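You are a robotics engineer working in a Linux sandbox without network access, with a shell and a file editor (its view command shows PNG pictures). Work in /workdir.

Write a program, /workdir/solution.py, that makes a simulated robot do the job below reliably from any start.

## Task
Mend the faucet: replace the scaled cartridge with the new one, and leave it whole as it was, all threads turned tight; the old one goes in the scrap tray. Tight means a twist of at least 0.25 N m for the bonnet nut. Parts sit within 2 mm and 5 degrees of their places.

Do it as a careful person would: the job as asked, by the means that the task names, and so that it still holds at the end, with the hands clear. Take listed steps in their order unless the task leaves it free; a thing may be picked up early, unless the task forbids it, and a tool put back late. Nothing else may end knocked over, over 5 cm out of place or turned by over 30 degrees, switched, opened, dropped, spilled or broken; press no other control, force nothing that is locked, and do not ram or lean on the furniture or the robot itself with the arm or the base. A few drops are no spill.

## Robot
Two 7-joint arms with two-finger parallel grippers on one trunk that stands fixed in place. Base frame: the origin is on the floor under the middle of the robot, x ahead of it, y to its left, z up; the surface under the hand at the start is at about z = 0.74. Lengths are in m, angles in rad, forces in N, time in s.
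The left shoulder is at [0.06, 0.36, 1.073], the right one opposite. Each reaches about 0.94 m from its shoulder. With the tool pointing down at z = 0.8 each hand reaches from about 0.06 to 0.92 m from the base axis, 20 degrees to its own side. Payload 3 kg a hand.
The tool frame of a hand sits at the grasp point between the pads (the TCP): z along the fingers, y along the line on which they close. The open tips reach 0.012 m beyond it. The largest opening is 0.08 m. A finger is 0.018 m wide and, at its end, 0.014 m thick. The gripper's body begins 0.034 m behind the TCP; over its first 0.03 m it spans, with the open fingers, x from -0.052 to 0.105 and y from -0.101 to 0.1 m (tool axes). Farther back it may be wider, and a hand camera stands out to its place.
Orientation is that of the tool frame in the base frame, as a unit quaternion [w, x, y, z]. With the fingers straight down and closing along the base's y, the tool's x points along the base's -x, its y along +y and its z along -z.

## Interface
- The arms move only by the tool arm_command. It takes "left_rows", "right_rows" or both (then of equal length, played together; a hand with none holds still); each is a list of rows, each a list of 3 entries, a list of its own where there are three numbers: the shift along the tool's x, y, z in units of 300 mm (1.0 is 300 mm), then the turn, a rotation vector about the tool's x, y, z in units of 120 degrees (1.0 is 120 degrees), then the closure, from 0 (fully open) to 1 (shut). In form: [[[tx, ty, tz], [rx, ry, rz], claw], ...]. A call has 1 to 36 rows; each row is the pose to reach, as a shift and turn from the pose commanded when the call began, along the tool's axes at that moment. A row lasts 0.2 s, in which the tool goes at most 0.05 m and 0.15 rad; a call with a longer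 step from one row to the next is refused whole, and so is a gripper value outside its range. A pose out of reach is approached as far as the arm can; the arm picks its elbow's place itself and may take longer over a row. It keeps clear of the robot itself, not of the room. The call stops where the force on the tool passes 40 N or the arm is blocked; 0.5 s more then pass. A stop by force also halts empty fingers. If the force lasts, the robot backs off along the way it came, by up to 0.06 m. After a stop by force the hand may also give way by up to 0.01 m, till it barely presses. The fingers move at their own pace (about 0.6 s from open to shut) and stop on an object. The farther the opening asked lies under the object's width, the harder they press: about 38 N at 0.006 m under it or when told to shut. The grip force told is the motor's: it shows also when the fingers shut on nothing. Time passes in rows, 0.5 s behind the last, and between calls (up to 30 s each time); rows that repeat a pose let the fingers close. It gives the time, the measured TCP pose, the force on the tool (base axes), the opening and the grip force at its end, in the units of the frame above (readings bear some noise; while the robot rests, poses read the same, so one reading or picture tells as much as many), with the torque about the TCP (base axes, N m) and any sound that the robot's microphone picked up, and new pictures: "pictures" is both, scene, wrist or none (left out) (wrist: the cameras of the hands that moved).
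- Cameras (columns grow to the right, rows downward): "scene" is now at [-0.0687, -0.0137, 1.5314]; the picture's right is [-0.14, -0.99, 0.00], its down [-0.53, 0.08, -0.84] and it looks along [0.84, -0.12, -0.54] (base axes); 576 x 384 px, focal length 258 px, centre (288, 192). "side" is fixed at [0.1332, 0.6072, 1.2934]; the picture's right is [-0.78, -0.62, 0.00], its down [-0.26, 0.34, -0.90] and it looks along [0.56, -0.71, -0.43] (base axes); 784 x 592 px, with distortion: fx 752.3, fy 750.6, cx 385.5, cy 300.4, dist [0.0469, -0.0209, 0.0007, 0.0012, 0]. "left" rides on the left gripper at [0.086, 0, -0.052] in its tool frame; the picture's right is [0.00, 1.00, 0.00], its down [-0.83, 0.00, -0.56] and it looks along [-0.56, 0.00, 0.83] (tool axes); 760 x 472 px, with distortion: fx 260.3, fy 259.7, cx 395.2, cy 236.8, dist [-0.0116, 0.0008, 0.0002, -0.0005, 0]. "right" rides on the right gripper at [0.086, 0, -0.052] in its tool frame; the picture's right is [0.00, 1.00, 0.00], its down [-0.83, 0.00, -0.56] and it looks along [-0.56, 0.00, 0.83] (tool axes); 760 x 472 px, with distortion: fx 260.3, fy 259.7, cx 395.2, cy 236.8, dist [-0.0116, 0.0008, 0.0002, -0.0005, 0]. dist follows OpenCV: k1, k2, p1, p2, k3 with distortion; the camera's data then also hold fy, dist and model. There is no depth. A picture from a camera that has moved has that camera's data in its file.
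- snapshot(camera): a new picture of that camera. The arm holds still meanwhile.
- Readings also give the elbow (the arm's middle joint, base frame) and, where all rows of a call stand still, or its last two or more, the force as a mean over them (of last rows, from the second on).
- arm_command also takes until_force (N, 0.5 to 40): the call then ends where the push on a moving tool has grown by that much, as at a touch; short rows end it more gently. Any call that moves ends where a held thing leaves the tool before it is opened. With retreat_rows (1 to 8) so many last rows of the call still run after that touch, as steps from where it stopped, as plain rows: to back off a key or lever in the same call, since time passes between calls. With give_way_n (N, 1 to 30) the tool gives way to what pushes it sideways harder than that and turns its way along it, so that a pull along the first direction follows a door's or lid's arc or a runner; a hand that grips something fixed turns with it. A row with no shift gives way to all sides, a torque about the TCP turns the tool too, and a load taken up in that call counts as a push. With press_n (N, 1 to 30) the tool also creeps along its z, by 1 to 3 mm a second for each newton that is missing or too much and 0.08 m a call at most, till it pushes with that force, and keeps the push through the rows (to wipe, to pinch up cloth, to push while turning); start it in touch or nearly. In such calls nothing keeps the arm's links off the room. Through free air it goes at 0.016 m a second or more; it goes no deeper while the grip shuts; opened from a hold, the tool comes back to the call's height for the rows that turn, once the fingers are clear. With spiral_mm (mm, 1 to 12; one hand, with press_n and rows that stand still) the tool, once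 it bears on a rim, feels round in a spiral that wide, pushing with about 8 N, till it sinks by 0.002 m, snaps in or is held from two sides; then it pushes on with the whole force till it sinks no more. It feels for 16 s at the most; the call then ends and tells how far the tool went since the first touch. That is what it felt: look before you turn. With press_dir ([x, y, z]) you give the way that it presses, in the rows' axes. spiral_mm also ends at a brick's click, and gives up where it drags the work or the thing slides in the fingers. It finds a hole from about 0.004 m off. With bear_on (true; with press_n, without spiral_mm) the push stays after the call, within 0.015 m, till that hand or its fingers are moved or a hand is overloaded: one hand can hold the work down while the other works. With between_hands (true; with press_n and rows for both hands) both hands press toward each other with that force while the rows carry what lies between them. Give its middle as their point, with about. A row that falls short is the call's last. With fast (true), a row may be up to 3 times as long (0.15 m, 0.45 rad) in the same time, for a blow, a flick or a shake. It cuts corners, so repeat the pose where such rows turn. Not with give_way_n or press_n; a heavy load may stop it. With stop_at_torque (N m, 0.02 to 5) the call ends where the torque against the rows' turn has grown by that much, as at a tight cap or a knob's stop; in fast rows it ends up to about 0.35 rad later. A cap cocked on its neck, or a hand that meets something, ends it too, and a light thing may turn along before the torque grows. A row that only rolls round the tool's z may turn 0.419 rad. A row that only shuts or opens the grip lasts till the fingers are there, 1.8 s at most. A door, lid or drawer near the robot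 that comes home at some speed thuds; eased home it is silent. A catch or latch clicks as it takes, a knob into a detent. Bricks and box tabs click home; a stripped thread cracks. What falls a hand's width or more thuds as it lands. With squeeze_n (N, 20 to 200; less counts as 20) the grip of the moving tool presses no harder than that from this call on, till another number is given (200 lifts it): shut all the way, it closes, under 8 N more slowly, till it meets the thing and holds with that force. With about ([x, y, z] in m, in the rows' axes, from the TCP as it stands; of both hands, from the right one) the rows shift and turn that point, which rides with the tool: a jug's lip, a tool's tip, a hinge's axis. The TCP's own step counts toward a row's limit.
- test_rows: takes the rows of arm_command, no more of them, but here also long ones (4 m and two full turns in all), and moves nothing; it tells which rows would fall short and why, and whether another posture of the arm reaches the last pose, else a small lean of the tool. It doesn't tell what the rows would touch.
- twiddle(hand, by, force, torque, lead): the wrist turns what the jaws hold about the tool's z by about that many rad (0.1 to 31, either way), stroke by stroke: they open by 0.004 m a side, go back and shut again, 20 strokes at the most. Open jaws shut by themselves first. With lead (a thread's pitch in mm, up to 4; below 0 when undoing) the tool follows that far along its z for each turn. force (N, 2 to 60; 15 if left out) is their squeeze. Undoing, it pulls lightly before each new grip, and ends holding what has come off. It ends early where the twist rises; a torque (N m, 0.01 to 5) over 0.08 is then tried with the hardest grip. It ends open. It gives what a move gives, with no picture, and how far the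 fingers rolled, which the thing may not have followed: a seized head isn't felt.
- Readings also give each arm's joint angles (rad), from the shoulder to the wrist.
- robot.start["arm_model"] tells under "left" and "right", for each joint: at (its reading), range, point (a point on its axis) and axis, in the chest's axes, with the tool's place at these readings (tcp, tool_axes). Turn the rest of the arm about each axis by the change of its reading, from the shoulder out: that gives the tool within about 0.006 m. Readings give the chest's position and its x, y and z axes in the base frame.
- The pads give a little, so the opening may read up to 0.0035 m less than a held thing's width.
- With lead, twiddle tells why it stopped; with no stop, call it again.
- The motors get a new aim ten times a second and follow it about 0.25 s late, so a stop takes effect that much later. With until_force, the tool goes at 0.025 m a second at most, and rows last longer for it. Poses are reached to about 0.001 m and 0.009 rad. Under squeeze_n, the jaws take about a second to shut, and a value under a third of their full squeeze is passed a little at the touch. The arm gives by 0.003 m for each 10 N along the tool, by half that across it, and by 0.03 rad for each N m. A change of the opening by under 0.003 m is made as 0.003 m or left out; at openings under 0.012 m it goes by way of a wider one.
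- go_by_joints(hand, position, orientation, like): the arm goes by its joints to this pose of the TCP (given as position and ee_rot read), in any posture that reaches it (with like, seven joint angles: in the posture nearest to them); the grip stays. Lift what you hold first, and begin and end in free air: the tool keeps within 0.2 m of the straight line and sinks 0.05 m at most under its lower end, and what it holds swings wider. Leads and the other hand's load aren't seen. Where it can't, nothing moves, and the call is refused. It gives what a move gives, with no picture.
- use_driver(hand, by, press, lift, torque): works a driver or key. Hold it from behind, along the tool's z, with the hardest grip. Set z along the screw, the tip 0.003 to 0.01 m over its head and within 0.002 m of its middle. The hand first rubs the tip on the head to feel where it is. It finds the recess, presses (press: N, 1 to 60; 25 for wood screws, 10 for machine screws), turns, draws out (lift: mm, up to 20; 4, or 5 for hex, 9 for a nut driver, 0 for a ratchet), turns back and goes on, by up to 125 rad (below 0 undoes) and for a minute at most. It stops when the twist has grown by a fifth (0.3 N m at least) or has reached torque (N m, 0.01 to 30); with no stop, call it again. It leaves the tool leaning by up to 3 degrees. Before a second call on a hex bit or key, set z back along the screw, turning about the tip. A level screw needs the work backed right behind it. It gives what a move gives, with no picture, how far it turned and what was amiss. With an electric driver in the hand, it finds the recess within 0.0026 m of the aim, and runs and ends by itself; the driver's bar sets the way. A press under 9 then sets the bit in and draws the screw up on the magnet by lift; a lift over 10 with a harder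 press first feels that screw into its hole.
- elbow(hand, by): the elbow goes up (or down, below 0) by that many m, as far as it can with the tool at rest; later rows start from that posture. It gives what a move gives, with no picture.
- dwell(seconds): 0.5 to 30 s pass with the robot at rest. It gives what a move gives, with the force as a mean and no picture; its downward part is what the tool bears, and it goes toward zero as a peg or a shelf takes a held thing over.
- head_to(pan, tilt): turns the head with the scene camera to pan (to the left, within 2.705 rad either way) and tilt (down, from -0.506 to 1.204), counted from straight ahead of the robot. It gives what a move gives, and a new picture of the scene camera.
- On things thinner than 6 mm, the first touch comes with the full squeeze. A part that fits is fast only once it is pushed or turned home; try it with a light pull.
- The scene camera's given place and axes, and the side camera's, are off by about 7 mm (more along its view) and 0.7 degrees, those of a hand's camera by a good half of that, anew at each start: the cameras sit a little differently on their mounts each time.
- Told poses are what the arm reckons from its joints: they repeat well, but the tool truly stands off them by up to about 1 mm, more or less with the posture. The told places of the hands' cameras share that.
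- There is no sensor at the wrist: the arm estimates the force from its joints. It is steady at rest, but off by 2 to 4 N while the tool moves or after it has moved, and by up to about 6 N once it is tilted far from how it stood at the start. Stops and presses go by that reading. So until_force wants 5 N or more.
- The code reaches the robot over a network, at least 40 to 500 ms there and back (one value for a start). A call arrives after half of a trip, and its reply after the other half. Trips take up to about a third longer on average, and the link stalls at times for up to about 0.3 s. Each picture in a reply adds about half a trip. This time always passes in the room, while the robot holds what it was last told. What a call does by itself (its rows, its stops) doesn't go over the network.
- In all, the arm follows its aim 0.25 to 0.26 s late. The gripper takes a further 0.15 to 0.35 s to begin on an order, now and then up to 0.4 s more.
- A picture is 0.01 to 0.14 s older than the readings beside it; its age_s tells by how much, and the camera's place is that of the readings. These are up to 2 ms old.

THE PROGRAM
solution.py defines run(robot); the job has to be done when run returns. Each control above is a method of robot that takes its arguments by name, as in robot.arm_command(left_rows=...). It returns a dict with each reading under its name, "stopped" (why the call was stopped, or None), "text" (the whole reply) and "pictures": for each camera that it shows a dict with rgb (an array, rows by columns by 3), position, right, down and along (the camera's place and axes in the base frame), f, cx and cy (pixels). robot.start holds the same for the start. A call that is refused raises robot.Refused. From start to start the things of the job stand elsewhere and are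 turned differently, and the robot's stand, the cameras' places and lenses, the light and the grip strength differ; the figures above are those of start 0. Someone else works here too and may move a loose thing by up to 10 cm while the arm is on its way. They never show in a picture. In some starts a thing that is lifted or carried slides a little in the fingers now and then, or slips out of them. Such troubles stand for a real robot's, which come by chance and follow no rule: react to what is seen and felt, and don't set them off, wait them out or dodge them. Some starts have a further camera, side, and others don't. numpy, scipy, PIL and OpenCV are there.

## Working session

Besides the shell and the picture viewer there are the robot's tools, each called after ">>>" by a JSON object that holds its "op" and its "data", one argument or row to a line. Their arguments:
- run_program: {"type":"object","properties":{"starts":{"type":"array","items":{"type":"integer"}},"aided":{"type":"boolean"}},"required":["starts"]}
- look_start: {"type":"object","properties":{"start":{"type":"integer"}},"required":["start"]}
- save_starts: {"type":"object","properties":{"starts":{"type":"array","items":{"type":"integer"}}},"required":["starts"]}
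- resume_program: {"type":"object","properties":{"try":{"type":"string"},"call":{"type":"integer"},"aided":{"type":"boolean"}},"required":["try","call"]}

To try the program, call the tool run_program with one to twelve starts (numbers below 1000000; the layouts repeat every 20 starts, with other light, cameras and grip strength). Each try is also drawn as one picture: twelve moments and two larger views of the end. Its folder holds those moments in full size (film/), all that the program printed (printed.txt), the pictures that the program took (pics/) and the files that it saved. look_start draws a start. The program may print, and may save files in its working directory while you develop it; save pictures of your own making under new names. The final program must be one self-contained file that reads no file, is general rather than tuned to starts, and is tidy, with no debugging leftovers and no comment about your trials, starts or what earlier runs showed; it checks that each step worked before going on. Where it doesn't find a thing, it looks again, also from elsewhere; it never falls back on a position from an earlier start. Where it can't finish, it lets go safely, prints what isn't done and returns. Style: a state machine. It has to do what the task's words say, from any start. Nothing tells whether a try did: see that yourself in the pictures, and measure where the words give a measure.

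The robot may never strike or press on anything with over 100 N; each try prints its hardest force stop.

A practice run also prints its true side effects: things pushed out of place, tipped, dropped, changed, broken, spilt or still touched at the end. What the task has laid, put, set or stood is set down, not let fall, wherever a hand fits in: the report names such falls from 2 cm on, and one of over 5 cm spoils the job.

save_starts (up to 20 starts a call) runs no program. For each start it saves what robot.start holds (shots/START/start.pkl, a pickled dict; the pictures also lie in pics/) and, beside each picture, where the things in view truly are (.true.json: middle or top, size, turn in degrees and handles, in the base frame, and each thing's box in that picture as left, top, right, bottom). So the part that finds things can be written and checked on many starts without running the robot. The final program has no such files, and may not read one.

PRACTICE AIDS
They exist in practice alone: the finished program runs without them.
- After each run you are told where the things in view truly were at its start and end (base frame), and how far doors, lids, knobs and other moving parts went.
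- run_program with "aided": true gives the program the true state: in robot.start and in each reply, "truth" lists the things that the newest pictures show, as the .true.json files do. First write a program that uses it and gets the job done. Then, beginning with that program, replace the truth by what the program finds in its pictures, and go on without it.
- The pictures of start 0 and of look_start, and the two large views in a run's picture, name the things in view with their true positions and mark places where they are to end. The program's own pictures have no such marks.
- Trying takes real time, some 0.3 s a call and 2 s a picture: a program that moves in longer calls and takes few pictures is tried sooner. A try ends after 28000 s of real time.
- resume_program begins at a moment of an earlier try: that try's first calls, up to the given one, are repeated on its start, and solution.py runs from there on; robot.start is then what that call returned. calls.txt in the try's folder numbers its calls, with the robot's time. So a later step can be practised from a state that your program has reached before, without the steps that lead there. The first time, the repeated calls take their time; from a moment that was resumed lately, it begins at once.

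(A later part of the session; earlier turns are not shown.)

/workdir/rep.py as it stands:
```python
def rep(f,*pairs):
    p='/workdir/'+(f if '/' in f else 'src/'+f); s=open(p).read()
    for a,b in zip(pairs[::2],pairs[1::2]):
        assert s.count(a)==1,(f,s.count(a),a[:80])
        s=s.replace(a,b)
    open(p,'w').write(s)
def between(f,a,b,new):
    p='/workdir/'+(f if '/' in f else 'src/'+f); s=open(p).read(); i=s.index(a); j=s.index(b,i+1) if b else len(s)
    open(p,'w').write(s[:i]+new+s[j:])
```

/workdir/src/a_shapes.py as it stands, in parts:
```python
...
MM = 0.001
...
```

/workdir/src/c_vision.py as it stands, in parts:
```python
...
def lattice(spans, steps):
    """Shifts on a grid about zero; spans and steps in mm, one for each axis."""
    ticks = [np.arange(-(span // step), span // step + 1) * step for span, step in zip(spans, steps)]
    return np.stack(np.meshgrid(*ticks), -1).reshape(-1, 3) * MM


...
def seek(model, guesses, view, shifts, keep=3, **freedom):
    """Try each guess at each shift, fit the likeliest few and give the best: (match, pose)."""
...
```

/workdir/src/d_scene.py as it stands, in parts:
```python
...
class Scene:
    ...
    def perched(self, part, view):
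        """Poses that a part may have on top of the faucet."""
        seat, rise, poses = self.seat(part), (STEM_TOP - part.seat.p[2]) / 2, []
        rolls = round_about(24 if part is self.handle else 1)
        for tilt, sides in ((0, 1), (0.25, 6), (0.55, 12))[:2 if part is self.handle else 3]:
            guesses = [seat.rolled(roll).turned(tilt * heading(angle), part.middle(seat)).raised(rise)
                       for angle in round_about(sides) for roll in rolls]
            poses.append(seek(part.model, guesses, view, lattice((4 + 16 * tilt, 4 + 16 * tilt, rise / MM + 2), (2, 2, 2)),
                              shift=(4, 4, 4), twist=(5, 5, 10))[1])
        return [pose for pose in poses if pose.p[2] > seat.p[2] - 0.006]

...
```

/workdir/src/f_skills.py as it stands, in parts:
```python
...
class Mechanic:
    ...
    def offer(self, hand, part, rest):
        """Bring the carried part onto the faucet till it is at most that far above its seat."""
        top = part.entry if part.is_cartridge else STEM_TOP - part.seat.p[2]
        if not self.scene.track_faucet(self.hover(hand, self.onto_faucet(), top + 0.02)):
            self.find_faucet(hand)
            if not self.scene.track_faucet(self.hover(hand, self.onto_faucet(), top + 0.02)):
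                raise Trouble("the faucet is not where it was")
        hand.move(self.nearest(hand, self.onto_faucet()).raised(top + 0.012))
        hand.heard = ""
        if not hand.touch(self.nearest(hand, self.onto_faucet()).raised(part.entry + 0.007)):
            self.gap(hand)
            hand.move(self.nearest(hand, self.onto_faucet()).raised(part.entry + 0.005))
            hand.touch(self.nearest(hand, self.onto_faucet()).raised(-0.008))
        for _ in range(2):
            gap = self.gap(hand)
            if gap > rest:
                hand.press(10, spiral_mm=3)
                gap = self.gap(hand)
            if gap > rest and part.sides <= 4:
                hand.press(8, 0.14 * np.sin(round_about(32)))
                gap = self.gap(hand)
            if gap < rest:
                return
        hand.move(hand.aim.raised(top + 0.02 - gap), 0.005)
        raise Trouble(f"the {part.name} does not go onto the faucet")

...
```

```bash
cd /workdir; cat src/a_shapes.py src/b_models.py
```

```text
"""Mend the faucet: strip it, swap the cartridge and build it up again.

Each hand's camera is first calibrated on its own fingertips.  Every thing is then found by
fitting the outline of a small solid model to the pictures: on the table, on the faucet and in
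the fingers.  A state machine works through the job and checks each step.
"""
import collections
import contextlib
import copy
import enum
import functools
import itertools
import math

import cv2
import numpy as np
from scipy.spatial.transform import Rotation

MM = 0.001
X, Y, UP = np.eye(3)


# ---------------------------------------------------------------------------------------------
# Poses and solids
# ---------------------------------------------------------------------------------------------

def turn(vector):
    """Rotation matrix of a rotation vector."""
    return Rotation.from_rotvec(vector).as_matrix()


def turn_vector(matrix):
    return Rotation.from_matrix(matrix).as_rotvec()


def wrap(angle, period=2 * math.pi):
    return (angle + period / 2) % period - period / 2


def unit(vectors):
    return vectors / (np.linalg.norm(vectors, axis=-1, keepdims=True) + 1e-12)


def heading(angle):
    return np.array([math.cos(angle), math.sin(angle), 0.0])


def bearing(vector):
    return math.atan2(vector[1], vector[0])


def round_about(count):
    return np.arange(count) * 2 * math.pi / count


class Pose:
    """A rigid frame: position p and axes R."""

    def __init__(self, p=(0, 0, 0), R=None):
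        self.p = np.array(p, float)
        self.R = np.eye(3) if R is None else np.array(R, float)

    def __matmul__(self, other):
        return Pose(self.p + self.R @ other.p, self.R @ other.R)

    def inverse(self):
        return Pose(-self.p @ self.R, self.R.T)

    def to_world(self, points):
        return points @ self.R.T + self.p

    def to_local(self, points):
        return (points - self.p) @ self.R

    def shifted(self, shift):
        return Pose(self.p + shift, self.R)

    def turned(self, vector, about=None):
        about = self.p if about is None else about
        return Pose(about + turn(vector) @ (self.p - about), turn(vector) @ self.R)

    def raised(self, height):
        return self.shifted(height * UP)

    def backed(self, distance):
        return self.shifted(-distance * self.R[:, 2])

    def rolled(self, angle):
        return Pose(self.p, self.R @ turn(angle * UP))

    def is_near(self, other, distance, angle):
        return np.linalg.norm(self.p - other.p) < distance and np.linalg.norm(turn_vector(self.R.T @ other.R)) < angle

    @property
    def yaw(self):
        return bearing(self.R[:, 0])

    @property
    def tilt(self):
        return math.acos(np.clip(self.R[2, 2], -1, 1))


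def upright(p, yaw=0.0):
    return Pose(p, turn(yaw * UP))


def mean_pose(poses):
    axes = Rotation.from_matrix([pose.R for pose in poses]).mean().as_matrix()
    return Pose(np.mean([pose.p for pose in poses], axis=0), axes)


def hand_pose(p, yaw=0.0, pitch=0.0):
    """Fingers down.  At yaw 0 the camera is on the robot's side; pitch tips the fingers away from it."""
    return Pose(p, turn(yaw * UP) @ turn(-pitch * Y) @ np.diag([-1.0, 1.0, -1.0]))


def hand_yaw(pose):
    return bearing(np.cross(pose.R[:, 1], UP))


def hand_tilt(pose):
    return math.pi - pose.tilt


def crossing(points, eye, low, high):
    """Between which shares of its way each line from a point to the eye runs within a box."""
    way = eye - points + 1e-12
    a, b = (low - points) / way, (high - points) / way
    return np.maximum(np.minimum(a, b).max(1), 0), np.minimum(np.maximum(a, b).min(1), 1)


class Lathe:
    """A solid of revolution about z.  The profile and the visible rings are (radius, z) in mm."""

    def __init__(self, profile, rings=(), colour=None):
        self.r, self.z = np.array(profile, float).T * MM
        self.rings = np.array(rings, float).reshape(-1, 2) * MM
        self.colour = colour
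        rows = []
        for i in range(len(self.r) - 1):
            dr, dz = self.r[i + 1] - self.r[i], self.z[i + 1] - self.z[i]
            length = math.hypot(dr, dz)
            for s in np.linspace(0, 1, 2 + int(length / (2 * MM))):
                rows.append((self.r[i] + s * dr, self.z[i] + s * dz, dz / length, -dr / length))
        r, z, nr, nz = np.array(rows).T[:, :, None]
        angle = np.linspace(0, 2 * math.pi, 49)
        self.grid = np.stack(np.broadcast_arrays(r * np.cos(angle), r * np.sin(angle), z), -1)
        self.normal = np.stack(np.broadcast_arrays(nr * np.cos(angle), nr * np.sin(angle), nz), -1)

    def holds(self, points, margin=0.0):
        z = points[..., 2]
        radius = np.hypot(points[..., 0], points[..., 1])
        nearest = np.clip(self.z[self.r.argmax()], z - margin, z + margin) if margin > 0 else z
        return ((z > self.z[0] - margin) & (z < self.z[-1] + margin)
                & (radius < np.interp(nearest, self.z, self.r) + margin))

    def hides(self, points, eye):
        corner = self.r.max() * (X + Y)
        enter, leave = crossing(points, eye, self.z[0] * UP - corner, self.z[-1] * UP + corner)
        shares = enter[:, None] + (leave - enter)[:, None] * np.linspace(0.03, 0.97, 14)
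        rays = points[:, None] + shares[..., None] * (eye - points)[:, None]
        return (leave > enter) & self.holds(rays, -0.2 * MM).any(1)

    def skin(self):
        cap = [self.grid[end, :-1:4] * [share, share, 1] for end in (0, -1) for share in (0.6, 0.8)]
        return np.vstack([self.grid[::2, :-1:3].reshape(-1, 3), *cap])

    def edges(self, eye):
        """Points and tangents of the outline seen from eye, and of the rings."""
        facing = ((eye - self.grid) * self.normal).sum(-1)
        points, tangents = [], []
        for angle_step in (0, 1):
            a = np.s_[:, :-1] if angle_step else np.s_[:-1]
            b = np.s_[:, 1:] if angle_step else np.s_[1:]
            flips = facing[a] * facing[b] < 0
            share = (facing[a][flips] / (facing[a][flips] - facing[b][flips]))[:, None]
            point = self.grid[a][flips] * (1 - share) + self.grid[b][flips] * share
            normal = self.normal[a][flips] * (1 - share) + self.normal[b][flips] * share
            points.append(point)
            tangents.append(np.cross(normal, eye - point))
        for r, z in self.rings:
            angle = np.linspace(0, 2 * math.pi, max(20, int(r / (0.35 * MM))), endpoint=False)
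            points.append(np.c_[r * np.cos(angle), r * np.sin(angle), 0 * angle + z])
            tangents.append(np.c_[-np.sin(angle), np.cos(angle), 0 * angle])
        return np.vstack(points), unit(np.vstack(tangents))


class Box:
    """A box between two corners (mm), turned about its middle by a rotation vector."""

    def __init__(self, low, high, lean=(0, 0, 0), colour=None, step=2.5):
        low, high = np.array(low) * MM, np.array(high) * MM
        self.pose, self.half = Pose((low + high) / 2, turn(lean)), (high - low) / 2
        self.colour, self.step = colour, step * MM
        points, tangents = [], []
        for axis in range(3):
            count = max(1, round(2 * self.half[axis] / self.step))
            along = np.outer(np.linspace(-1, 1, 2 * count + 1)[1::2], np.eye(3)[axis])
            for a in (-1, 1):
                for b in (-1, 1):
                    points.append((along + np.roll([0, a, b], axis)) * self.half)
                    tangents.append(np.tile(self.pose.R[:, axis], (count, 1)))
        self.points, self.tangents = self.pose.to_world(np.vstack(points)), np.vstack(tangents)

    def holds(self, points, margin=0.0):
        return (np.abs(self.pose.to_local(points)) < self.half + margin).all(-1)

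    def hides(self, points, eye):
        half = self.half - 0.2 * MM
        enter, leave = crossing(self.pose.to_local(points), self.pose.to_local(eye), -half, half)
        return leave > enter

    def skin(self):
        ticks = [np.linspace(-1, 1, 2 + int(h / self.step)) for h in self.half]
        grid = np.stack(np.meshgrid(*ticks), -1).reshape(-1, 3)
        return self.pose.to_world(grid[np.abs(grid).max(1) == 1] * self.half)

    def edges(self, eye):
        return self.points, self.tangents


class Wire:
    """Straight lines that show in a picture, given by their ends (mm)."""
    colour = None

    def __init__(self, lines):
        ends = np.array(lines, float) * MM
        shares = np.linspace(0.1, 0.9, 9)[:, None, None]
        self.points = (ends[:, 0] * (1 - shares) + ends[:, 1] * shares).reshape(-1, 3)
        self.tangents = np.tile(unit(ends[:, 1] - ends[:, 0]), (9, 1))

    def holds(self, points, margin=0.0):
        return np.zeros(len(points), bool)

    def hides(self, points, eye):
        return np.zeros(len(points), bool)

    def skin(self):
        return self.points

    def edges(self, eye):
        return self.points, self.tangents


class Placed:
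    """A solid set at a pose within its model."""

    def __init__(self, solid, pose):
        self.solid, self.pose, self.colour = solid, pose, solid.colour

    def holds(self, points, margin=0.0):
        return self.solid.holds(self.pose.to_local(points), margin)

    def hides(self, points, eye):
        return self.solid.hides(self.pose.to_local(points), self.pose.to_local(eye))

    def skin(self):
        return self.pose.to_world(self.solid.skin())

    def edges(self, eye):
        points, tangents = self.solid.edges(self.pose.to_local(eye))
        return self.pose.to_world(points), tangents @ self.pose.R.T


class Model:
    """A rigid thing made of solids."""

    def __init__(self, *solids):
        self.solids = solids
        self.skins = [s.skin() for s in solids]
        self.skin = np.vstack(self.skins)
        self.low, self.high = self.skin.min(0) - MM, self.skin.max(0) + MM
        self.middle = UP * (self.low + self.high) / 2

    def plus(self, other, pose):
        return Model(*self.solids, *[Placed(s, pose) for s in other.solids])

    def holds(self, points, margin=0.0):
        near = ((points > self.low - margin) & (points < self.high + margin)).all(-1)
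        if near.any():
            some = points[near]
            near[near] = np.any([s.holds(some, margin) for s in self.solids], axis=0)
        return near

    def hides(self, points, eye):
        """Which of the points (model frame) the model covers when seen from eye."""
        enter, leave = crossing(points, eye, self.low, self.high)
        hidden = leave > enter
        if hidden.any():
            some = points[hidden]
            hidden[hidden] = np.any([s.hides(some, eye) for s in self.solids], axis=0)
        return hidden

    def outline(self, eye):
        """Evenly spread visible edge points and their tangents, in the model frame."""
        points, tangents = map(np.vstack, zip(*[s.edges(eye) for s in self.solids]))
        cells = np.c_[np.round(points / (1.8 * MM)), np.abs(tangents[:, 2]) > 0.7]
        keep = np.unique(cells @ [1, 1e3, 1e6, 1e9], return_index=True)[1]
        keep = keep[~self.hides(points[keep], eye)]
        return points[keep], tangents[keep]


def rod(start, end, radius):
    """A round bar between two points (mm)."""
    start, way = np.array(start, float), np.subtract(end, start)
    length = np.linalg.norm(way)
    axes = turn(unit(np.cross(UP, way)) * math.acos(way[2] / length))
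    return Placed(Lathe([(radius, 0), (radius, length)]), Pose(start * MM, axes))


def cartridge(body, trim):
    return Model(Lathe([(17.5, 0), (17.5, 34)], [(17.5, 0), (17.5, 34)], body),
                 Lathe([(12.7, 34), (12.7, 46.3)], [(12.7, 34), (12.7, 46.3)], trim),
                 Box((-4.5, -4.5, 46.3), (4.5, 4.5, 65), colour=trim),
                 Box((16, -4.3, 10.8), (20.6, 4.3, 32.2), colour=trim))


# Each model stands on its origin; its x points along the lever, the spout or the rib.
HANDLE = Model(Lathe([(21, 0), (21, 19.9), (19.9, 21.4), (13.3, 25.4), (6, 26.2)], [(21, 0), (6, 26.2)], "chrome"),
               Box((15, -7, 18.7), (72, 7, 25.6), lean=(0, -0.205, 0), colour="chrome"),
               Wire([((x, y, -0.1), (-y, x, -0.1)) for x in (-4.6, 4.6) for y in (-4.6, 4.6)]))
DOME = Model(Lathe([(27.7, 0), (27.5, 28.2), (26.1, 34.1), (20.7, 38.5), (13.6, 39.4)],
                   [(25.3, 0), (27.7, 0), (13.6, 39.4)], "chrome"))
NUT = Model(Lathe([(24.4, 0), (24.2, 26.4)], [(21.3, 0), (24.4, 0), (24.2, 26.4), (13.1, 26.4)], "brass"))
NEW = cartridge("blue", "white")
OLD = cartridge("brown", "brown")
BODY = Model(Box((-84.5, -59.3, 0), (84.5, 59.3, 21.5), step=6),
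             Lathe([(32.6, 21.5), (32.6, 28), (27.3, 30.6), (27.3, 92)], [(32.6, 21.5), (27.3, 30.6), (27.3, 92)]),
             Lathe([(21.3, 92), (21.3, 107.2)], [(21.3, 92), (21.3, 107.2), (18.5, 107.2)], "brass"),
             rod((25, 0, 49.6), (72, 0, 58), 10.7), rod((72, 0, 58), (136, 0, 101), 10.7))
SPOUT_END = Model(Box((125, -12, 70), (186, 12, 115), step=6))
BOARD = Model(Box((-105, -130, 0), (105, 130, 12), step=8))
TRAY = Model(Box((-60, -80, 0), (60, 80, 4), step=8),
             *[Box((x - 2, -80, 0), (x + 2, 80, 30), step=8) for x in (-58, 58)],
             *[Box((-60, y - 2, 0), (60, y + 2, 30), step=8) for y in (-78, 78)])
LEAFLET = Model(Placed(Box((0, -210, 0), (40, 210, 282), step=12), Pose(R=turn(0.35 * Y))))


@functools.lru_cache(maxsize=None)
def gripper(width_mm):
    """The fingers and the hand's body in the tool frame."""
    fingers = []
    for side in (-1, 1):
        for x, near, far, top, bottom in ((9, 0, 14, -5, 12), (10, 8, 25, -16, -5), (11, 14, 36, -34, -16)):
            low, high = sorted(side * (width_mm / 2 + y) for y in (near, far))
            fingers.append(Box((-x, low, top), (x, high, bottom), step=3))
    return Model(*fingers, Box((-32, -101, -100), (32, 101, -34), step=6),
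                 Box((-52, -60, -230), (52, 60, -44), step=8))


CAMERA_BODY = Model(Box((50, -22, -110), (105, 22, -56), step=6))

# The edges of the open fingertips as the hand's own camera sees them, in the tool frame.
FINGERTIPS = Model(Wire([[np.multiply(end, (1, side, 1)) for end in line] for side in (-1, 1) for line in (
    ((-8.5, 48.55, -4.6), (9.95, 48.55, -4.6)), ((9.95, 48.55, -4.6), (9.95, 48.7, 9.4)),
    ((9.95, 53.95, -4.6), (9.95, 53.95, 9.4)), ((9.95, 41.5, 9.4), (9.95, 53.95, 9.4)),
    ((-8.5, 41.5, -4.6), (-8.5, 48.55, -4.6)))]))
```

```bash
cd /workdir; cat src/c_vision.py
```

```text
# ---------------------------------------------------------------------------------------------
# Pictures
# ---------------------------------------------------------------------------------------------

def told_pose(picture):
    u, _, v = np.linalg.svd(np.array([picture["right"], picture["down"], picture["along"]]).T)
    return Pose(picture["position"], u @ v)


class Camera:
    """The lens of a picture, at a pose."""

    def __init__(self, picture, pose):
        self.pose = pose
        self.focal = np.array([picture["f"], picture.get("fy", picture["f"])])
        self.centre = np.array([picture["cx"], picture["cy"]])
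        self.dist = np.array(picture.get("dist", np.zeros(5)), float)

    def project(self, points):
        local = self.pose.to_local(points)
        depth = np.maximum(local[..., 2], 0.01)
        x, y = local[..., 0] / depth, local[..., 1] / depth
        k1, k2, p1, p2, k3 = self.dist
        r = np.minimum(x * x + y * y, 4.0)
        gain = 1 + r * (k1 + r * (k2 + r * k3))
        return np.stack([x * gain + 2 * p1 * x * y + p2 * (r + 2 * x * x),
                         y * gain + 2 * p2 * x * y + p1 * (r + 2 * y * y)], -1) * self.focal + self.centre

    def on_plane(self, pixels, z):
        """Where the rays through the pixels meet the level z; None unless they all do."""
        flat = ((pixels - self.centre) / self.focal).reshape(-1, 1, 2)
        rays = np.c_[cv2.undistortPoints(flat, np.eye(3), self.dist)[:, 0], np.ones(len(flat))] @ self.pose.R.T
        return self.pose.p + rays * (z - self.pose.p[2]) / rays[:, 2:] if rays[:, 2].max() < -0.05 else None


# What each colour is, in terms of red over green, blue over green and brightness.
COLOURS = {
    "table": lambda r, b, light: (r < 1.03) & (b < 0.98) & (light > 25),
    "wood": lambda r, b, light: (r > 1.0) & (b > 0.5) & (b < r - 0.22) & (light > np.median(light)),
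    "red": lambda r, b, light: (r > 1.55) & (b > 0.72),
    "blue": lambda r, b, light: (b > 1.22) & (b > 1.3 * r),
    "brown": lambda r, b, light: (r > 1.17) & (b > 0.36) & (b < 0.85),
    "brass": lambda r, b, light: (r > 1.0) & (b < 0.48),
    "white": lambda r, b, light: (abs(r - 1.03) < 0.15) & (b > 0.8) & (b < 1.2) & (light > 0.8 * np.median(light)),
    "chrome": lambda r, b, light: (r > 0.7) & (r < 1.35) & (b > 0.52) & (b < 1.2),
    "shine": lambda r, b, light: (abs(r - 1.08) < 0.15) & (b > 0.8) & (b < 1.15) & (light > 1.3 * np.median(light)),
}


class View:
    """One picture, with its camera and the known things (model, pose) that may block the sight."""

    def __init__(self, picture, camera_pose, blockers=()):
        self.camera, self.blockers = Camera(picture, camera_pose), list(blockers)
        self.rgb = cv2.GaussianBlur(np.asarray(picture["rgb"], np.float32), (0, 0), 0.7)
        red, green, blue = np.moveaxis(self.rgb, -1, 0)
        self.tone = np.dstack([(red + green + blue) / 3 + 20, 1.5 * (red - green), 1.2 * (blue - green)])
        self.limit = np.array(self.rgb.shape[1::-1]) - 3
        self.cache = {}

    def among(self, things):
        """The same view with further blockers."""
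        other = copy.copy(self)
        other.blockers = self.blockers + list(things)
        return other

    def mask(self, colour):
        if colour not in self.cache:
            red, green, blue = np.moveaxis(self.rgb + 8, -1, 0)
            self.cache[colour] = np.uint8(COLOURS[colour](red / green, blue / green, green))
        return self.cache[colour]

    def blobs(self, colour, z, least, most, gap=3):
        """Patches of a colour whose area, taken to lie at the level z, is within bounds: (middle, rim)."""
        mask = cv2.morphologyEx(self.mask(colour), cv2.MORPH_OPEN, np.ones((2, 2), np.uint8))
        mask = cv2.morphologyEx(mask, cv2.MORPH_CLOSE, np.ones((gap, gap), np.uint8))
        found = []
        for contour in cv2.findContours(mask, cv2.RETR_LIST, cv2.CHAIN_APPROX_NONE)[0]:
            rim = self.camera.on_plane(contour[:, 0], z) if cv2.contourArea(contour, True) < -6 else None
            if rim is not None and least < cv2.contourArea(np.float32(rim[:, :2])) < most:
                found.append((rim.mean(0), rim))
        return found

    def share_of(self, colour, points):
        """Which share of the points that show has a colour; None if hardly any shows."""
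        pixels = np.round(self.camera.project(points[self.shows(points)])).astype(int)
        return float(self.mask(colour)[pixels[:, 1], pixels[:, 0]].mean()) if len(pixels) > 4 else None

    def colour_match(self, model, pose):
        """How well (0 to 1) the model's solids show their colours."""
        eye, shares = pose.to_local(self.camera.pose.p), []
        for solid, skin in zip(model.solids, model.skins):
            if solid.colour:
                skin = skin[~model.hides(skin, eye)]
                inward = skin + 0.15 * (skin.mean(0) - skin) if len(skin) else skin
                shares.append((self.share_of(solid.colour, pose.to_world(inward)), len(skin)))
        shares = [(share, count) for share, count in shares if share is not None]
        return float(np.average([s for s, _ in shares], weights=[c for _, c in shares])) if shares else 0.0

    def shows(self, points):
        """Which points lie in the picture and are not hidden by a blocker."""
        pixels = self.camera.project(points)
        seen = ((pixels > 2) & (pixels < self.limit)).all(-1)
        seen &= self.camera.pose.to_local(points)[:, 2] > 0.02
        for model, pose in self.blockers:
            seen &= ~model.hides(pose.to_local(points), pose.to_local(self.camera.pose.p))
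        return seen

    def outline(self, model, pose):
        """The model's visible edge points, their pixels and the edges' normals in the picture."""
        points, tangents = model.outline(pose.to_local(self.camera.pose.p))
        points, tangents = pose.to_world(points), tangents @ pose.R.T
        seen = self.shows(points)
        points, tangents = points[seen], tangents[seen]
        pixels = self.camera.project(points)
        along = unit(self.camera.project(points + 0.2 * MM * tangents) - pixels)
        return points, pixels, along[:, ::-1] * [1, -1]

    def edges_across(self, pixels, normals, reach):
        """Offsets along each normal, and the strength (0 to 1) of an edge at each of them."""
        offsets = np.arange(-reach - 1.5, reach + 1.6, 0.5)
        across = pixels[:, None] + offsets[:, None] * normals[:, None]
        along = (normals[:, ::-1] * [1, -1])[:, None]
        lines = [sample(self.tone, across + k * along) for k in (-2, -1, 0, 1, 2)]
        tone = np.mean(lines, axis=0)
        slope = np.linalg.norm(tone[:, 4:] - tone[:, :-4], axis=-1)
        skew = np.linalg.norm(lines[3] - lines[1], axis=-1)[:, 3:-3]
        peak = slope[:, 1:-1]
        strength = peak ** 2 / (peak ** 2 + 2 * skew ** 2 + (0.08 * tone[:, 3:-3, 0]) ** 2)
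        return offsets[3:-3], strength * ((peak >= slope[:, 2:]) & (peak >= slope[:, :-2]))

    def support(self, model, pose):
        """For each visible point of the model's outline, how well (0 to 1) it lies on an edge."""
        _, pixels, normals = self.outline(model, pose)
        if len(pixels) < 25:
            return np.zeros(1)
        offsets, strength = self.edges_across(pixels, normals, 2)
        return (strength * np.exp(-offsets ** 2 / 2)).max(1)

    def match(self, model, pose):
        return float(self.support(model, pose).mean())

    def slopes(self):
        return [cv2.Sobel(self.tone, cv2.CV_32F, *order, scale=1 / 8) for order in ((1, 0), (0, 1))]

    def clutter(self, grid):
        """The points of a grid around which there are strong edges that no blocker accounts for."""
        edges = np.uint8(np.linalg.norm(np.dstack(self.slopes()), axis=2) > 0.1 * self.tone[..., 0])
        edges &= 1 - cv2.morphologyEx(self.mask("red"), cv2.MORPH_OPEN, np.ones((3, 3), np.uint8))
        for model, pose in self.blockers:
            points, tangents = model.outline(pose.to_local(self.camera.pose.p))
            dashes = pose.to_world(np.stack([points - 4 * MM * tangents, points + 4 * MM * tangents], 1))
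            cv2.polylines(edges, np.int32(self.camera.project(dashes).round()), False, 0, 5)
        seen = self.shows(grid.reshape(-1, 3)).reshape(grid.shape[:2])
        density = cv2.GaussianBlur(sample(np.float32(edges), self.camera.project(grid)) * seen, (0, 0), 6)
        return grid[(density == cv2.dilate(density, np.ones((13, 13)))) & (density > 0.12)]

    def sweep(self, model, pose, shifts):
        """A rough match of the model's outline for each of many small shifts."""
        if "grain" not in self.cache:
            dx, dy = self.slopes()
            xx, yy, xy = (cv2.GaussianBlur(m.sum(2), (0, 0), 0.8) for m in (dx * dx, dy * dy, dx * dy))
            grain = np.dstack([xx - yy, 2 * xy]) / (xx + yy + (0.025 * self.tone[..., 0]) ** 2)[..., None]
            self.cache["grain"] = cv2.GaussianBlur(grain, (0, 0), 0.8)
        points, _, normals = self.outline(model, pose)
        if len(points) < 25:
            return np.zeros(len(shifts))
        some = np.linspace(0, len(points) - 1, min(120, len(points))).astype(int)
        nx, ny = normals[some].T
        grain = sample(self.cache["grain"], self.camera.project(points[some] + shifts[:, None]))
        return (grain[..., 0] * (nx * nx - ny * ny) + grain[..., 1] * 2 * nx * ny).mean(1)


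def lattice(spans, steps):
    """Shifts on a grid about zero; spans and steps in mm, one for each axis."""
    ticks = [np.arange(-(span // step), span // step + 1) * step for span, step in zip(spans, steps)]
    return np.stack(np.meshgrid(*ticks), -1).reshape(-1, 3) * MM


def sample(image, pixels):
    return cv2.remap(image, pixels.astype(np.float32), None, cv2.INTER_LINEAR, borderMode=cv2.BORDER_REPLICATE)


def fit(model, guess, views, shift, twist, axes=np.eye(3), reach=8):
    """Pull a model's outline onto the edges of the views.

    shift (mm) and twist (degrees) tell, along and about the given axes, how far off the guess may be;
    reach is how many pixels away edges are looked for.
    """
    spread = np.r_[np.multiply(shift, MM), np.radians(twist)]
    pose, total = guess, np.zeros(6)
    for span in (reach, reach, max(3, reach // 2), 3):
        centre, levers, strengths = pose.to_world(model.middle), [], []
        for view in views:
            points, pixels, normals = view.outline(model, pose)
            if len(points):
                gain = np.stack([((view.camera.project(points + 0.1 * MM * axis) - pixels) * normals).sum(1)
                                 for axis in np.eye(3)], -1) / (0.1 * MM)
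                levers.append(np.c_[gain @ axes, np.cross(points - centre, gain) @ axes] * spread)
                offsets, strength = view.edges_across(pixels, normals, span)
                strengths.append(strength)
        if not levers:
            break
        lever, strength, step = np.vstack(levers), np.vstack(strengths), np.zeros(6)
        for width in np.geomspace(span / 2, max(0.7, span / 6), 8):
            belief = strength * np.exp(-0.5 * ((offsets - (lever @ step)[:, None]) / width) ** 2)
            belief /= 4 * (belief.sum(1, keepdims=True) + 0.3)
            step = np.linalg.solve(lever.T @ (belief.sum(1)[:, None] * lever) + np.eye(6),
                                   lever.T @ (belief @ offsets) - total)
        total += step
        step *= spread
        pose = pose.turned(axes @ step[3:], centre).shifted(axes @ step[:3])
    return pose


def seek(model, guesses, view, shifts, keep=3, **freedom):
    """Try each guess at each shift, fit the likeliest few and give the best: (match, pose)."""
    rough = []
    for guess in guesses:
        scores = view.sweep(model, guess, shifts)
        rough.append((scores.max(), guess.shifted(shifts[scores.argmax()])))
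    rough.sort(key=lambda entry: -entry[0])
    poses = [fit(model, pose, [view], reach=5, **freedom) for _, pose in rough[:keep]]
    return max(((view.match(model, pose), pose) for pose in poses), key=lambda entry: entry[0])


def calibrate(picture, told):
    """The true place of a hand's camera in the tool frame, from the open fingertips: (match, pose)."""
    ray = unit(-told.p)
    axes = np.c_[Y, np.cross(ray, Y), ray]
    match, pose = seek(FINGERTIPS, [Pose()], View(picture, told), lattice((10, 12, 26), (0.8, 0.8, 2)) @ axes.T,
                       shift=(2, 2, 3), twist=(0.3, 0.3, 0.3), axes=axes)
    return match, pose.inverse() @ told
```

```bash
cd /workdir; cat dv/p3.py dv/p1.py dv/spy.py ex/dev.py ex/drop.py build.sh chk.sh
```

```text
# planner coverage over random landing places
import sys; sys.path.insert(0,'/workdir')
from dv.p1 import *
def simulate(job,part,hand,place,verbose=False):
    S=job.scene; out=[]
    for _ in range(5):
        if job.plan(hand,part,place): return out
        standing=job.onto_table(); lying=job.on_the_way(LYING,standing); got=None
        for n,pl in zip('SLU',(standing,lying,job.on_the_way(UPTURNED,lying))):
            for h in (job.right,job.left):
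                r=job.plan(h,part,pl)
                if r: got=h; break
            if got: break
        if not got: return out+['FAIL']
        T=r[0].tool; g=part.squared(T.inverse()@part.pose); part.pose=None; e=job.destination(got,part,g,pl,r[1],T); p=e@g
        if verbose: print('   ',n,got.name,H(T),np.array(got.posture(T)),'->',H(e),np.array(got.posture(e)))
        if n=='S': p=upright(part.footing(p)*[1,1,0]+S.table*UP,p.yaw)
        part.pose=p; out.append(n+got.name[0])
    return out+['LOOP']
if __name__=='__main__':
    pn,lean,N=sys.argv[1],eval(sys.argv[2]),int(sys.argv[3]); rng=np.random.default_rng(1); cnt=collections.Counter(); tt=[]
    runs=[r for r in sorted(glob.glob('runs/030_start*'))]
    for i in range(N):
        run=runs[i%len(runs)]; f=glob.glob(f'{run}/005_*')[0]; job,d=restore(sorted(glob.glob(f'{run}/*_pull_dome.pkl'))[0],f); S=job.scene; part=getattr(S,pn)
        for p in {'handle':[],'dome':[],'nut':[S.dome],'old':[S.dome,S.nut],'new':[S.dome,S.nut]}[pn]:
            p.seated=False; p.pose=None; p.pose=upright(S.free_spots(job.overview)[0])
        part.seated=False; part.pose=None
        for _ in range(200):
            c=S.faucet.p+[-0.05,0,0]+rng.normal(0,[0.11,0.13,0]); p=Pose(R=turn(rng.uniform(0,7)*UP)@turn(lean[0]*Y)@turn(lean[1]*X)); p=p.shifted(c-part.footing(p))
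            if c[0]>0.33 and c[0]<S.leaflet.p[0]-0.02 and not S.occupied(p.to_world(part.model.skin),0.001).any() and not S.occupied(c[None]+0.003*UP,0).any(): break
        part.pose=p; hand,place=(job.left,job.into_tray()) if pn=='old' else (job.right,job.onto_faucet())
        t=time.time(); r=simulate(job,part,hand,place,len(sys.argv)>4); tt.append(time.time()-t); cnt[' '.join(r)]+=1
        if r[-1:] in (['FAIL'],['LOOP']): print(run[9:],r,'at',c[:2],'rel',(c-S.faucet.p)[:2],'axis',round(math.degrees(bearing(p.R[:,2]))),'x',round(math.degrees(p.yaw)),f'{tt[-1]:.0f}s')
    print(pn,lean,dict(cnt),f'mean {np.mean(tt):.1f}s max {max(tt):.0f}s')
# offline planner check from a saved state
import sys; sys.path.insert(0,'/workdir')
from dv.lib import *
for f in sorted(glob.glob('/workdir/src/[e-g]_*.py')): exec(compile(open(f).read(),f,'exec'))
class R: start=pickle.load(open('/workdir/shots/0/start.pkl','rb')); Refused=KeyError
def restore(f,over):
    d=load(f); job=Repair(R); S=job.scene; P=lambda t:None if t is None else Pose(*t)
    for k in ('faucet','tray','board','leaflet'): setattr(S,k,P(d['scene'][k]))
    for p in S.parts: p.seated,t=d['scene']['parts'][p.name]; p.pose=P(t)
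    for h in (job.left,job.right): h.mount=P(d['mount'][h.name]); h.note(d['state']); h.aim=h.pose
    job.overview=viewof(load(over)); return job,d
def viewof(d):
    h=d['hand']; T=told_pose(d['pic'])@Pose(*d['told'][h]).inverse()
    return View(d['pic'],T@Pose(*d['mount'][h]),[(gripper(round(d['state'][h+'_width']/MM)),T)])
H=lambda p:f'{p.p*1000} yaw {math.degrees(hand_yaw(p)):.0f} tilt {math.degrees(hand_tilt(p)):.0f}'
def simulate(job,part,place,hands=None):
    S=job.scene
    for _ in range(4):
        t=time.time(); r=job.plan(job.right,part,place)
        if r: print('  final',H(r[0]),np.array(job.right.posture(r[0])),f'{time.time()-t:.1f}s'); return True
        for mk in (lambda:job.onto_table(0),lambda:job.ready_to_stand(part)):
            pl=mk(); got=None
            for h in (job.right,job.left):
                r=job.plan(h,part,pl)
                if r: got=h; break
            if got: break
        if not got: print('  FAIL',f'{time.time()-t:.1f}s'); return False
        g=part.squared(r[0].inverse()@part.pose); part.pose=None; e=job.destination(got,part,g,pl,r[1]); part.pose=e@g
        print('  ',got.name,H(r[0]),np.array(got.posture(r[0])),'->',H(e),np.array(got.posture(e)),f'{time.time()-t:.1f}s')
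if __name__=='__main__':
    for run,k in (('027_start3',43),('027_start18',40)):
        job,d=restore(glob.glob(f'runs/{run}/{k:03d}_*')[0],glob.glob(f'runs/{run}/005_*')[0]); print(run); simulate(job,job.scene.new,job.onto_faucet)


import builtins, pickle, time as _time
np.set_printoptions(precision=4, suppress=True, linewidth=200)
_LOG = open('log.txt', 'w')
def log(*a):
    builtins.print(*a, file=_LOG, flush=True)
class Spy:
    """dev only: logs calls and keeps pictures with the truth"""
    def __init__(s, robot):
        s._r = robot; s.start = robot.start; s.Refused = robot.Refused; s.n = 0; s.grip = 0; s.calls = 0; s.last = dict(robot.start); s.tag = ''; s.truth = {}; s.extra = lambda: {}
        s.note(robot.start)
    def note(s, r):
        T = r.get('truth') or []
        s.now = {t['name']: t for t in T if 'centre' in t}; s.truth.update(s.now)
    def __getattr__(s, name):
        def f(**k):
            if s.calls > 1100 or _time.process_time() > 400: raise RuntimeError('DEV GUARD')
            r = getattr(s._r, name)(**k); s.calls += 1
            if name == 'snapshot':
                s.n += 1; s.note(r); pic = r['pictures'][k['camera']]
                pickle.dump(dict(pic={a: b for a, b in pic.items() if a != 'rgb'}, jpg=cv2.imencode('.png', pic['rgb'][:, :, ::-1])[1], state={a: b for a, b in s.last.items() if a not in ('pictures', 'text', 'truth', 'arm_model')}, truth=s.now, hand=k['camera'], **s.extra()), open(f'{s.n:03d}_{s.tag}.pkl', 'wb'))
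                log(f'   c{s.calls} pic {s.n} {k["camera"]}', sorted(r) if s.n == 1 else '')
            elif 'right_position' in r:
                s.last = r; s.grip = max(s.grip, r['right_finger_force']); h = 'left' if 'left_rows' in k or k.get('hand') == 'left' else 'right'
                o = {a: b for a, b in k.items() if not a.endswith('_rows') and a != 'press_dir'}
                log(f'   c{s.calls} t{r["t"]:.0f} {h[0]} n{len(k.get(h + "_rows", []))} {o or ""} p{r[h + "_position"]} j567 {r[h + "_joint angles"][4:]} w {r[h + "_width"]} F{r[h + "_wrist_force"]} Tz {r[h + "_wrist_torque"][2]}', r.get('heard') or '', (r['stopped'] or '')[:75])
            return r
        return f
def arm_drops(job, spy, chance, seed, parts=None, most=9):
    """dev only: emulate slip-outs by opening the fingers in mid-carry"""
    rng = np.random.default_rng(seed); real = spy._r; st = dict(part=None, left=None, n=0)
    class Dropper:
        start = real.start; Refused = real.Refused
        def __getattr__(s, name): return getattr(real, name)
        def arm_command(s, **k):
            key = 'left_rows' if 'left_rows' in k else 'right_rows'; hand = getattr(job, key[:-5]); rows = k[key]
            if hand.held is not st['part']:
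                if hand.held or not (job.left.held or job.right.held):
                    st['part'] = hand.held; st['left'] = None
                    if hand.held and st['n'] < most and (parts is None or hand.held.name.split()[-1] in parts) and rng.random() < chance(hand.held): st['left'] = rng.uniform(0, 0.22)
            if hand.held and st['left'] is not None and 'press_n' not in k:
                way = np.linalg.norm(np.diff([[0, 0, 0]] + [r[0] for r in rows], axis=0), axis=1).cumsum() * 0.3
                if way[-1] > st['left']:
                    i = int(np.searchsorted(way, st['left'])); st['left'] = None; st['n'] += 1
                    c = max(0, 1 - (hand.width + 0.014) / 0.08)
                    new = [[r[0], r[1], c if j >= i else r[2]] for j, r in enumerate(rows[:i + 4])]; new += [new[-1]] * (2 if len(new) < 34 else 0)
                    real.arm_command(**{key: new}); r = real.arm_command(**{key: [[[0, 0, 0], [0, 0, 0], 1.0]] * 2})
                    r['stopped'] = 'EMULATED: the held thing left the tool'; log('## EMULATED DROP', hand.held.name, r[key[:-5] + '_position']); return r
                st['left'] -= way[-1]
            return real.arm_command(**k)
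    spy._r = Dropper()
def _truepose(t):
    c=np.array(t['centre']); a=math.radians(t['yaw']); n=t['name']; c[2]=t['foot_top_z'][0]
    if 'handle' in n: a+=math.pi; c-=0.026*heading(a)
    if 'old faucet' in n: a+=math.pi; c-=0.0495*heading(a)
    if 'cartridge' in n: a-=math.pi/2; c-=0.0013*heading(a)
    return upright(c,a)
_TN={'handle':'faucet handle'}
_f=lambda v,k=1000:'['+' '.join(f'{x*k:.1f}' for x in v)+']'
def _err(spy,name,pose,model=None):
    t=spy.now.get(_TN.get(name,name))
    if t is None or pose is None: return ''
    if t['tilt']>8 and model: return f'ERR mid {_f(pose.to_world(model.middle)-t["centre"])} tilt {math.degrees(pose.tilt):.0f} true {t["tilt"]}'
    P=_truepose(t); return f'ERR {_f(pose.p-P.p)} yaw {math.degrees(wrap(pose.yaw-P.yaw)):.1f} tilt {math.degrees(pose.tilt):.1f} true {t["tilt"]}'
def _hook(cls,name,after=None,before=None):
    f=getattr(cls,name)
    def g(*a,**k):
        if before: before(*a,**k)
        t0=_time.process_time(); r=f(*a,**k)
        if after: after(r,_time.process_time()-t0,*a,**k)
        return r
    setattr(cls,name,g)
def print(*a):
    log('##',*a); builtins.print(*[str(x)[:170] for x in a])
def dev_run(robot,setup=None):
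    spy=Spy(robot); job=Repair(spy); S=job.scene
    P=lambda p:None if p is None else f'{_f(p.p)} yaw {math.degrees(p.yaw):.0f} tilt {math.degrees(p.tilt):.0f}'
    H=lambda p:None if p is None else f'{_f(p.p)} yaw {math.degrees(hand_yaw(p)):.0f} tilt {math.degrees(hand_tilt(p)):.0f}'
    pk=lambda p:None if p is None else (p.p,p.R)
    spy.extra=lambda:dict(mount={h.name:pk(h.mount) for h in (job.left,job.right)},told={h.name:pk(mean_pose(h.told_mounts)) if h.told_mounts else None for h in (job.left,job.right)},held={h.name:h.held and (h.held.name,pk(h.grasp)) for h in (job.left,job.right)},scene=dict({k:pk(getattr(S,k)) for k in ('faucet','tray','board','leaflet')},parts={p.name:(p.seated,pk(p.pose)) for p in S.parts}))
    for st,f in list(job.actions.items()):
        def g(st=st,f=f):
            log('==',st.name,'t',spy.last['t']); spy.tag=st.name.lower(); return f()
        job.actions[st]=g
    last={}
    _hook(View,'match',lambda r,t,*a:last.update(m=max(r,last.get('m',0))))
    clear=lambda *a,**k:last.clear()
    _hook(Scene,'track_faucet',lambda r,t,s,v:log('  faucet',r,f'm {last.get("m",0):.2f}',P(s.faucet),_err(spy,'old faucet',s.faucet)),clear)
    _hook(Scene,'find_faucet',lambda r,t,s,v:log('  FIND faucet',r,P(s.faucet),_err(spy,'old faucet',s.faucet),f'{t:.1f}s'))
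    _hook(Scene,'survey',lambda r,t,s,v:log('  survey tray',P(s.tray),'board',P(s.board),'leaflet',P(s.leaflet)))
    _hook(Scene,'shows_tray',lambda r,t,s,v:log('  shows_tray',r))
    _hook(Scene,'refine',lambda r,t,s,part,*a:log('  refine',part.name,f'r {r[0]:.2f}',P(r[1]),_err(spy,part.name,r[1],part.model)))
    _hook(Scene,'track_held',lambda r,t,s,part,v,tool,g:log('  held',part.name,f'm {last.get("m",0):.2f}',r and f'{_f(r.p)} lean {math.degrees(lean_of(r)):.1f} shift {_f(r.p-g.p)} rot {math.degrees(np.linalg.norm(turn_vector(r.R@g.R.T))):.0f}',r and _err(spy,part.name,tool@r,part.model)),clear)
    _hook(Scene,'candidates',lambda r,t,s,part,*a:log('  candidates',part.name,[P(p) for p in r[:4]],f'{t:.1f}s'))
    depth=[0]
    _hook(Mechanic,'plan',before=lambda *a:depth.append(0),after=lambda r,t,s,h,part,pl:(depth.pop() or len(depth)>1) or log('  plan',h.name,part.name,r and (H(r[0].tool),round(r[1],3)),f'{t:.1f}s'))
    _hook(Scene,'identify',lambda r,t,s,part,g,v:log('  examine',part.name,P(r),r and _err(spy,part.name,r,part.model),f'{t:.1f}s'))
    _hook(Mechanic,'calibrate',lambda r,t,s,h:log('  mount',h.name,_f(h.mount.p),len(h.told_mounts)))
    _hook(Mechanic,'gap',lambda r,t,s,h:log(f'  gap {r*1000:.1f}'))
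    _hook(Hand,'unwind',before=lambda h:abs(h.joints[4])>h.posture(h.pose).roll+0.7 and log('## unwind',h.joints))
    _hook(Mechanic,'wrench',lambda r,t,s,h,n:log(f'  wrench {r:.2f} grip',spy.grip))
    if setup: setup(job,spy)
    try: job.run()
    except Exception:
        import traceback; log(traceback.format_exc()); builtins.print(traceback.format_exc()[-700:])
    builtins.print(f'[t {spy.last["t"]:.0f} calls {spy.calls} pics {spy.n} cpu {_time.process_time():.0f}]')
def run(robot): dev_run(robot)
def run(robot):
    def setup(job, spy):
        S = job.scene; seed = int(1e6 * (robot.start['right_position'][0] + robot.start['right_wrist_force'][0] % 1 + robot.start['pictures']['right']['rgb'].mean()))
        arm_drops(job, spy, lambda p: 1, seed, most=99)
        rng = np.random.default_rng(seed)
        def go():
            job.survey(); hand = job.right
            for part in (S.handle, S.dome):
                tn = _TN.get(part.name, part.name)
                for k in range(3):
                    spy.tag = part.name.split()[-1]
                    try:
                        table = job.onto_table(0); job.fetch(hand, part, table)
                        if k: hand.move(hand.aim.raised(0.92 - hand.aim.p[2]), 1e-3 + 0.034) if 0 else None
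                        if k:
                            held, hand.held = hand.held, None; hand.move(hand.aim.raised(0.92 - hand.aim.p[2])); hand.held = held
                            hand.move(hand_pose([0.5, rng.uniform(-0.2, 0.05), 0.92], hand_yaw(hand.aim))); hand.move(hand.aim.shifted([-0.06, 0.05, 0])); hand.move(hand.aim.shifted([0.06, -0.05, 0])); hand.move(hand.aim.shifted([-0.06, 0.05, 0]))
                        job.set_down(hand, table); continue
                    except Trouble as e: log('##', e)
                    hand.held = None; job.release(hand); part.pose = None
                    next(job.lookouts([hand])); t = spy.now.get(tn)
                    print('DROP', part.name, k, t and (t['centre'], t['yaw'], t['tilt'], t['foot_top_z']))
                    if not t: break
                    if t['tilt'] > 5 or t['foot_top_z'][0] > 0.765:
                        job.close_views(part, np.array(t['centre'])); 
                        if t['foot_top_z'][0] > 0.8: return
                        part.pose = upright(t['centre']); break
                    part.pose = _truepose(t)
        job.run = go
    dev_run(robot, setup)
#!/bin/bash
# no args: final build.  With args: + dv/spy.py + ex/dev.py + the other given files
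cd /workdir
if [ $# -eq 0 ]; then cat src/*.py > solution.py; else
  L="ex/dev.py"; for f in "$@"; do [ $f != ex/dev.py ] && L="$L $f"; done
  cat src/*.py dv/spy.py $L > solution.py; fi
python -c "import ast;ast.parse(open('solution.py').read())" && wc -l solution.py
#!/bin/bash
# chk.sh NNN : short digest of the logs of a run
for d in /workdir/runs/$1_start*; do echo "--- $(basename $d)"; grep -E "^##|wrench|Traceback|Error|thud|crack" $d/log.txt | cut -c1-170; 
awk '/^==/{printf "%s@%d ", substr($2,1,9), $4}' $d/log.txt; echo; grep -E "  gap" $d/log.txt | awk '{printf "%s ", $2}'; echo; done
```

```bash
cd /workdir; python - <<'EOF'
from rep import *
rep('f_skills.py','part.entry if part.is_cartridge else','part.entry if isinstance(part, Cartridge) else')
rep('d_scene.py','''            poses.append(seek(part.model, guesses, view, lattice((4 + 16 * tilt, 4 + 16 * tilt, rise / MM + 2), (2, 2, 2)),
                              shift=(4, 4, 4), twist=(5, 5, 10))[1])
''','''            shifts = lattice((4 + 16 * tilt, 4 + 16 * tilt, rise / MM + 2), (2, 2, 2))
            poses.append(seek(part.model, guesses, view, shifts, shift=(4, 4, 4), twist=(5, 5, 10))[1])
''')
EOF
grep -n "is_cartridge\|ready_to_stand" src/*.py; ./build.sh ex/dev.py
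```

```text
1846 solution.py
```

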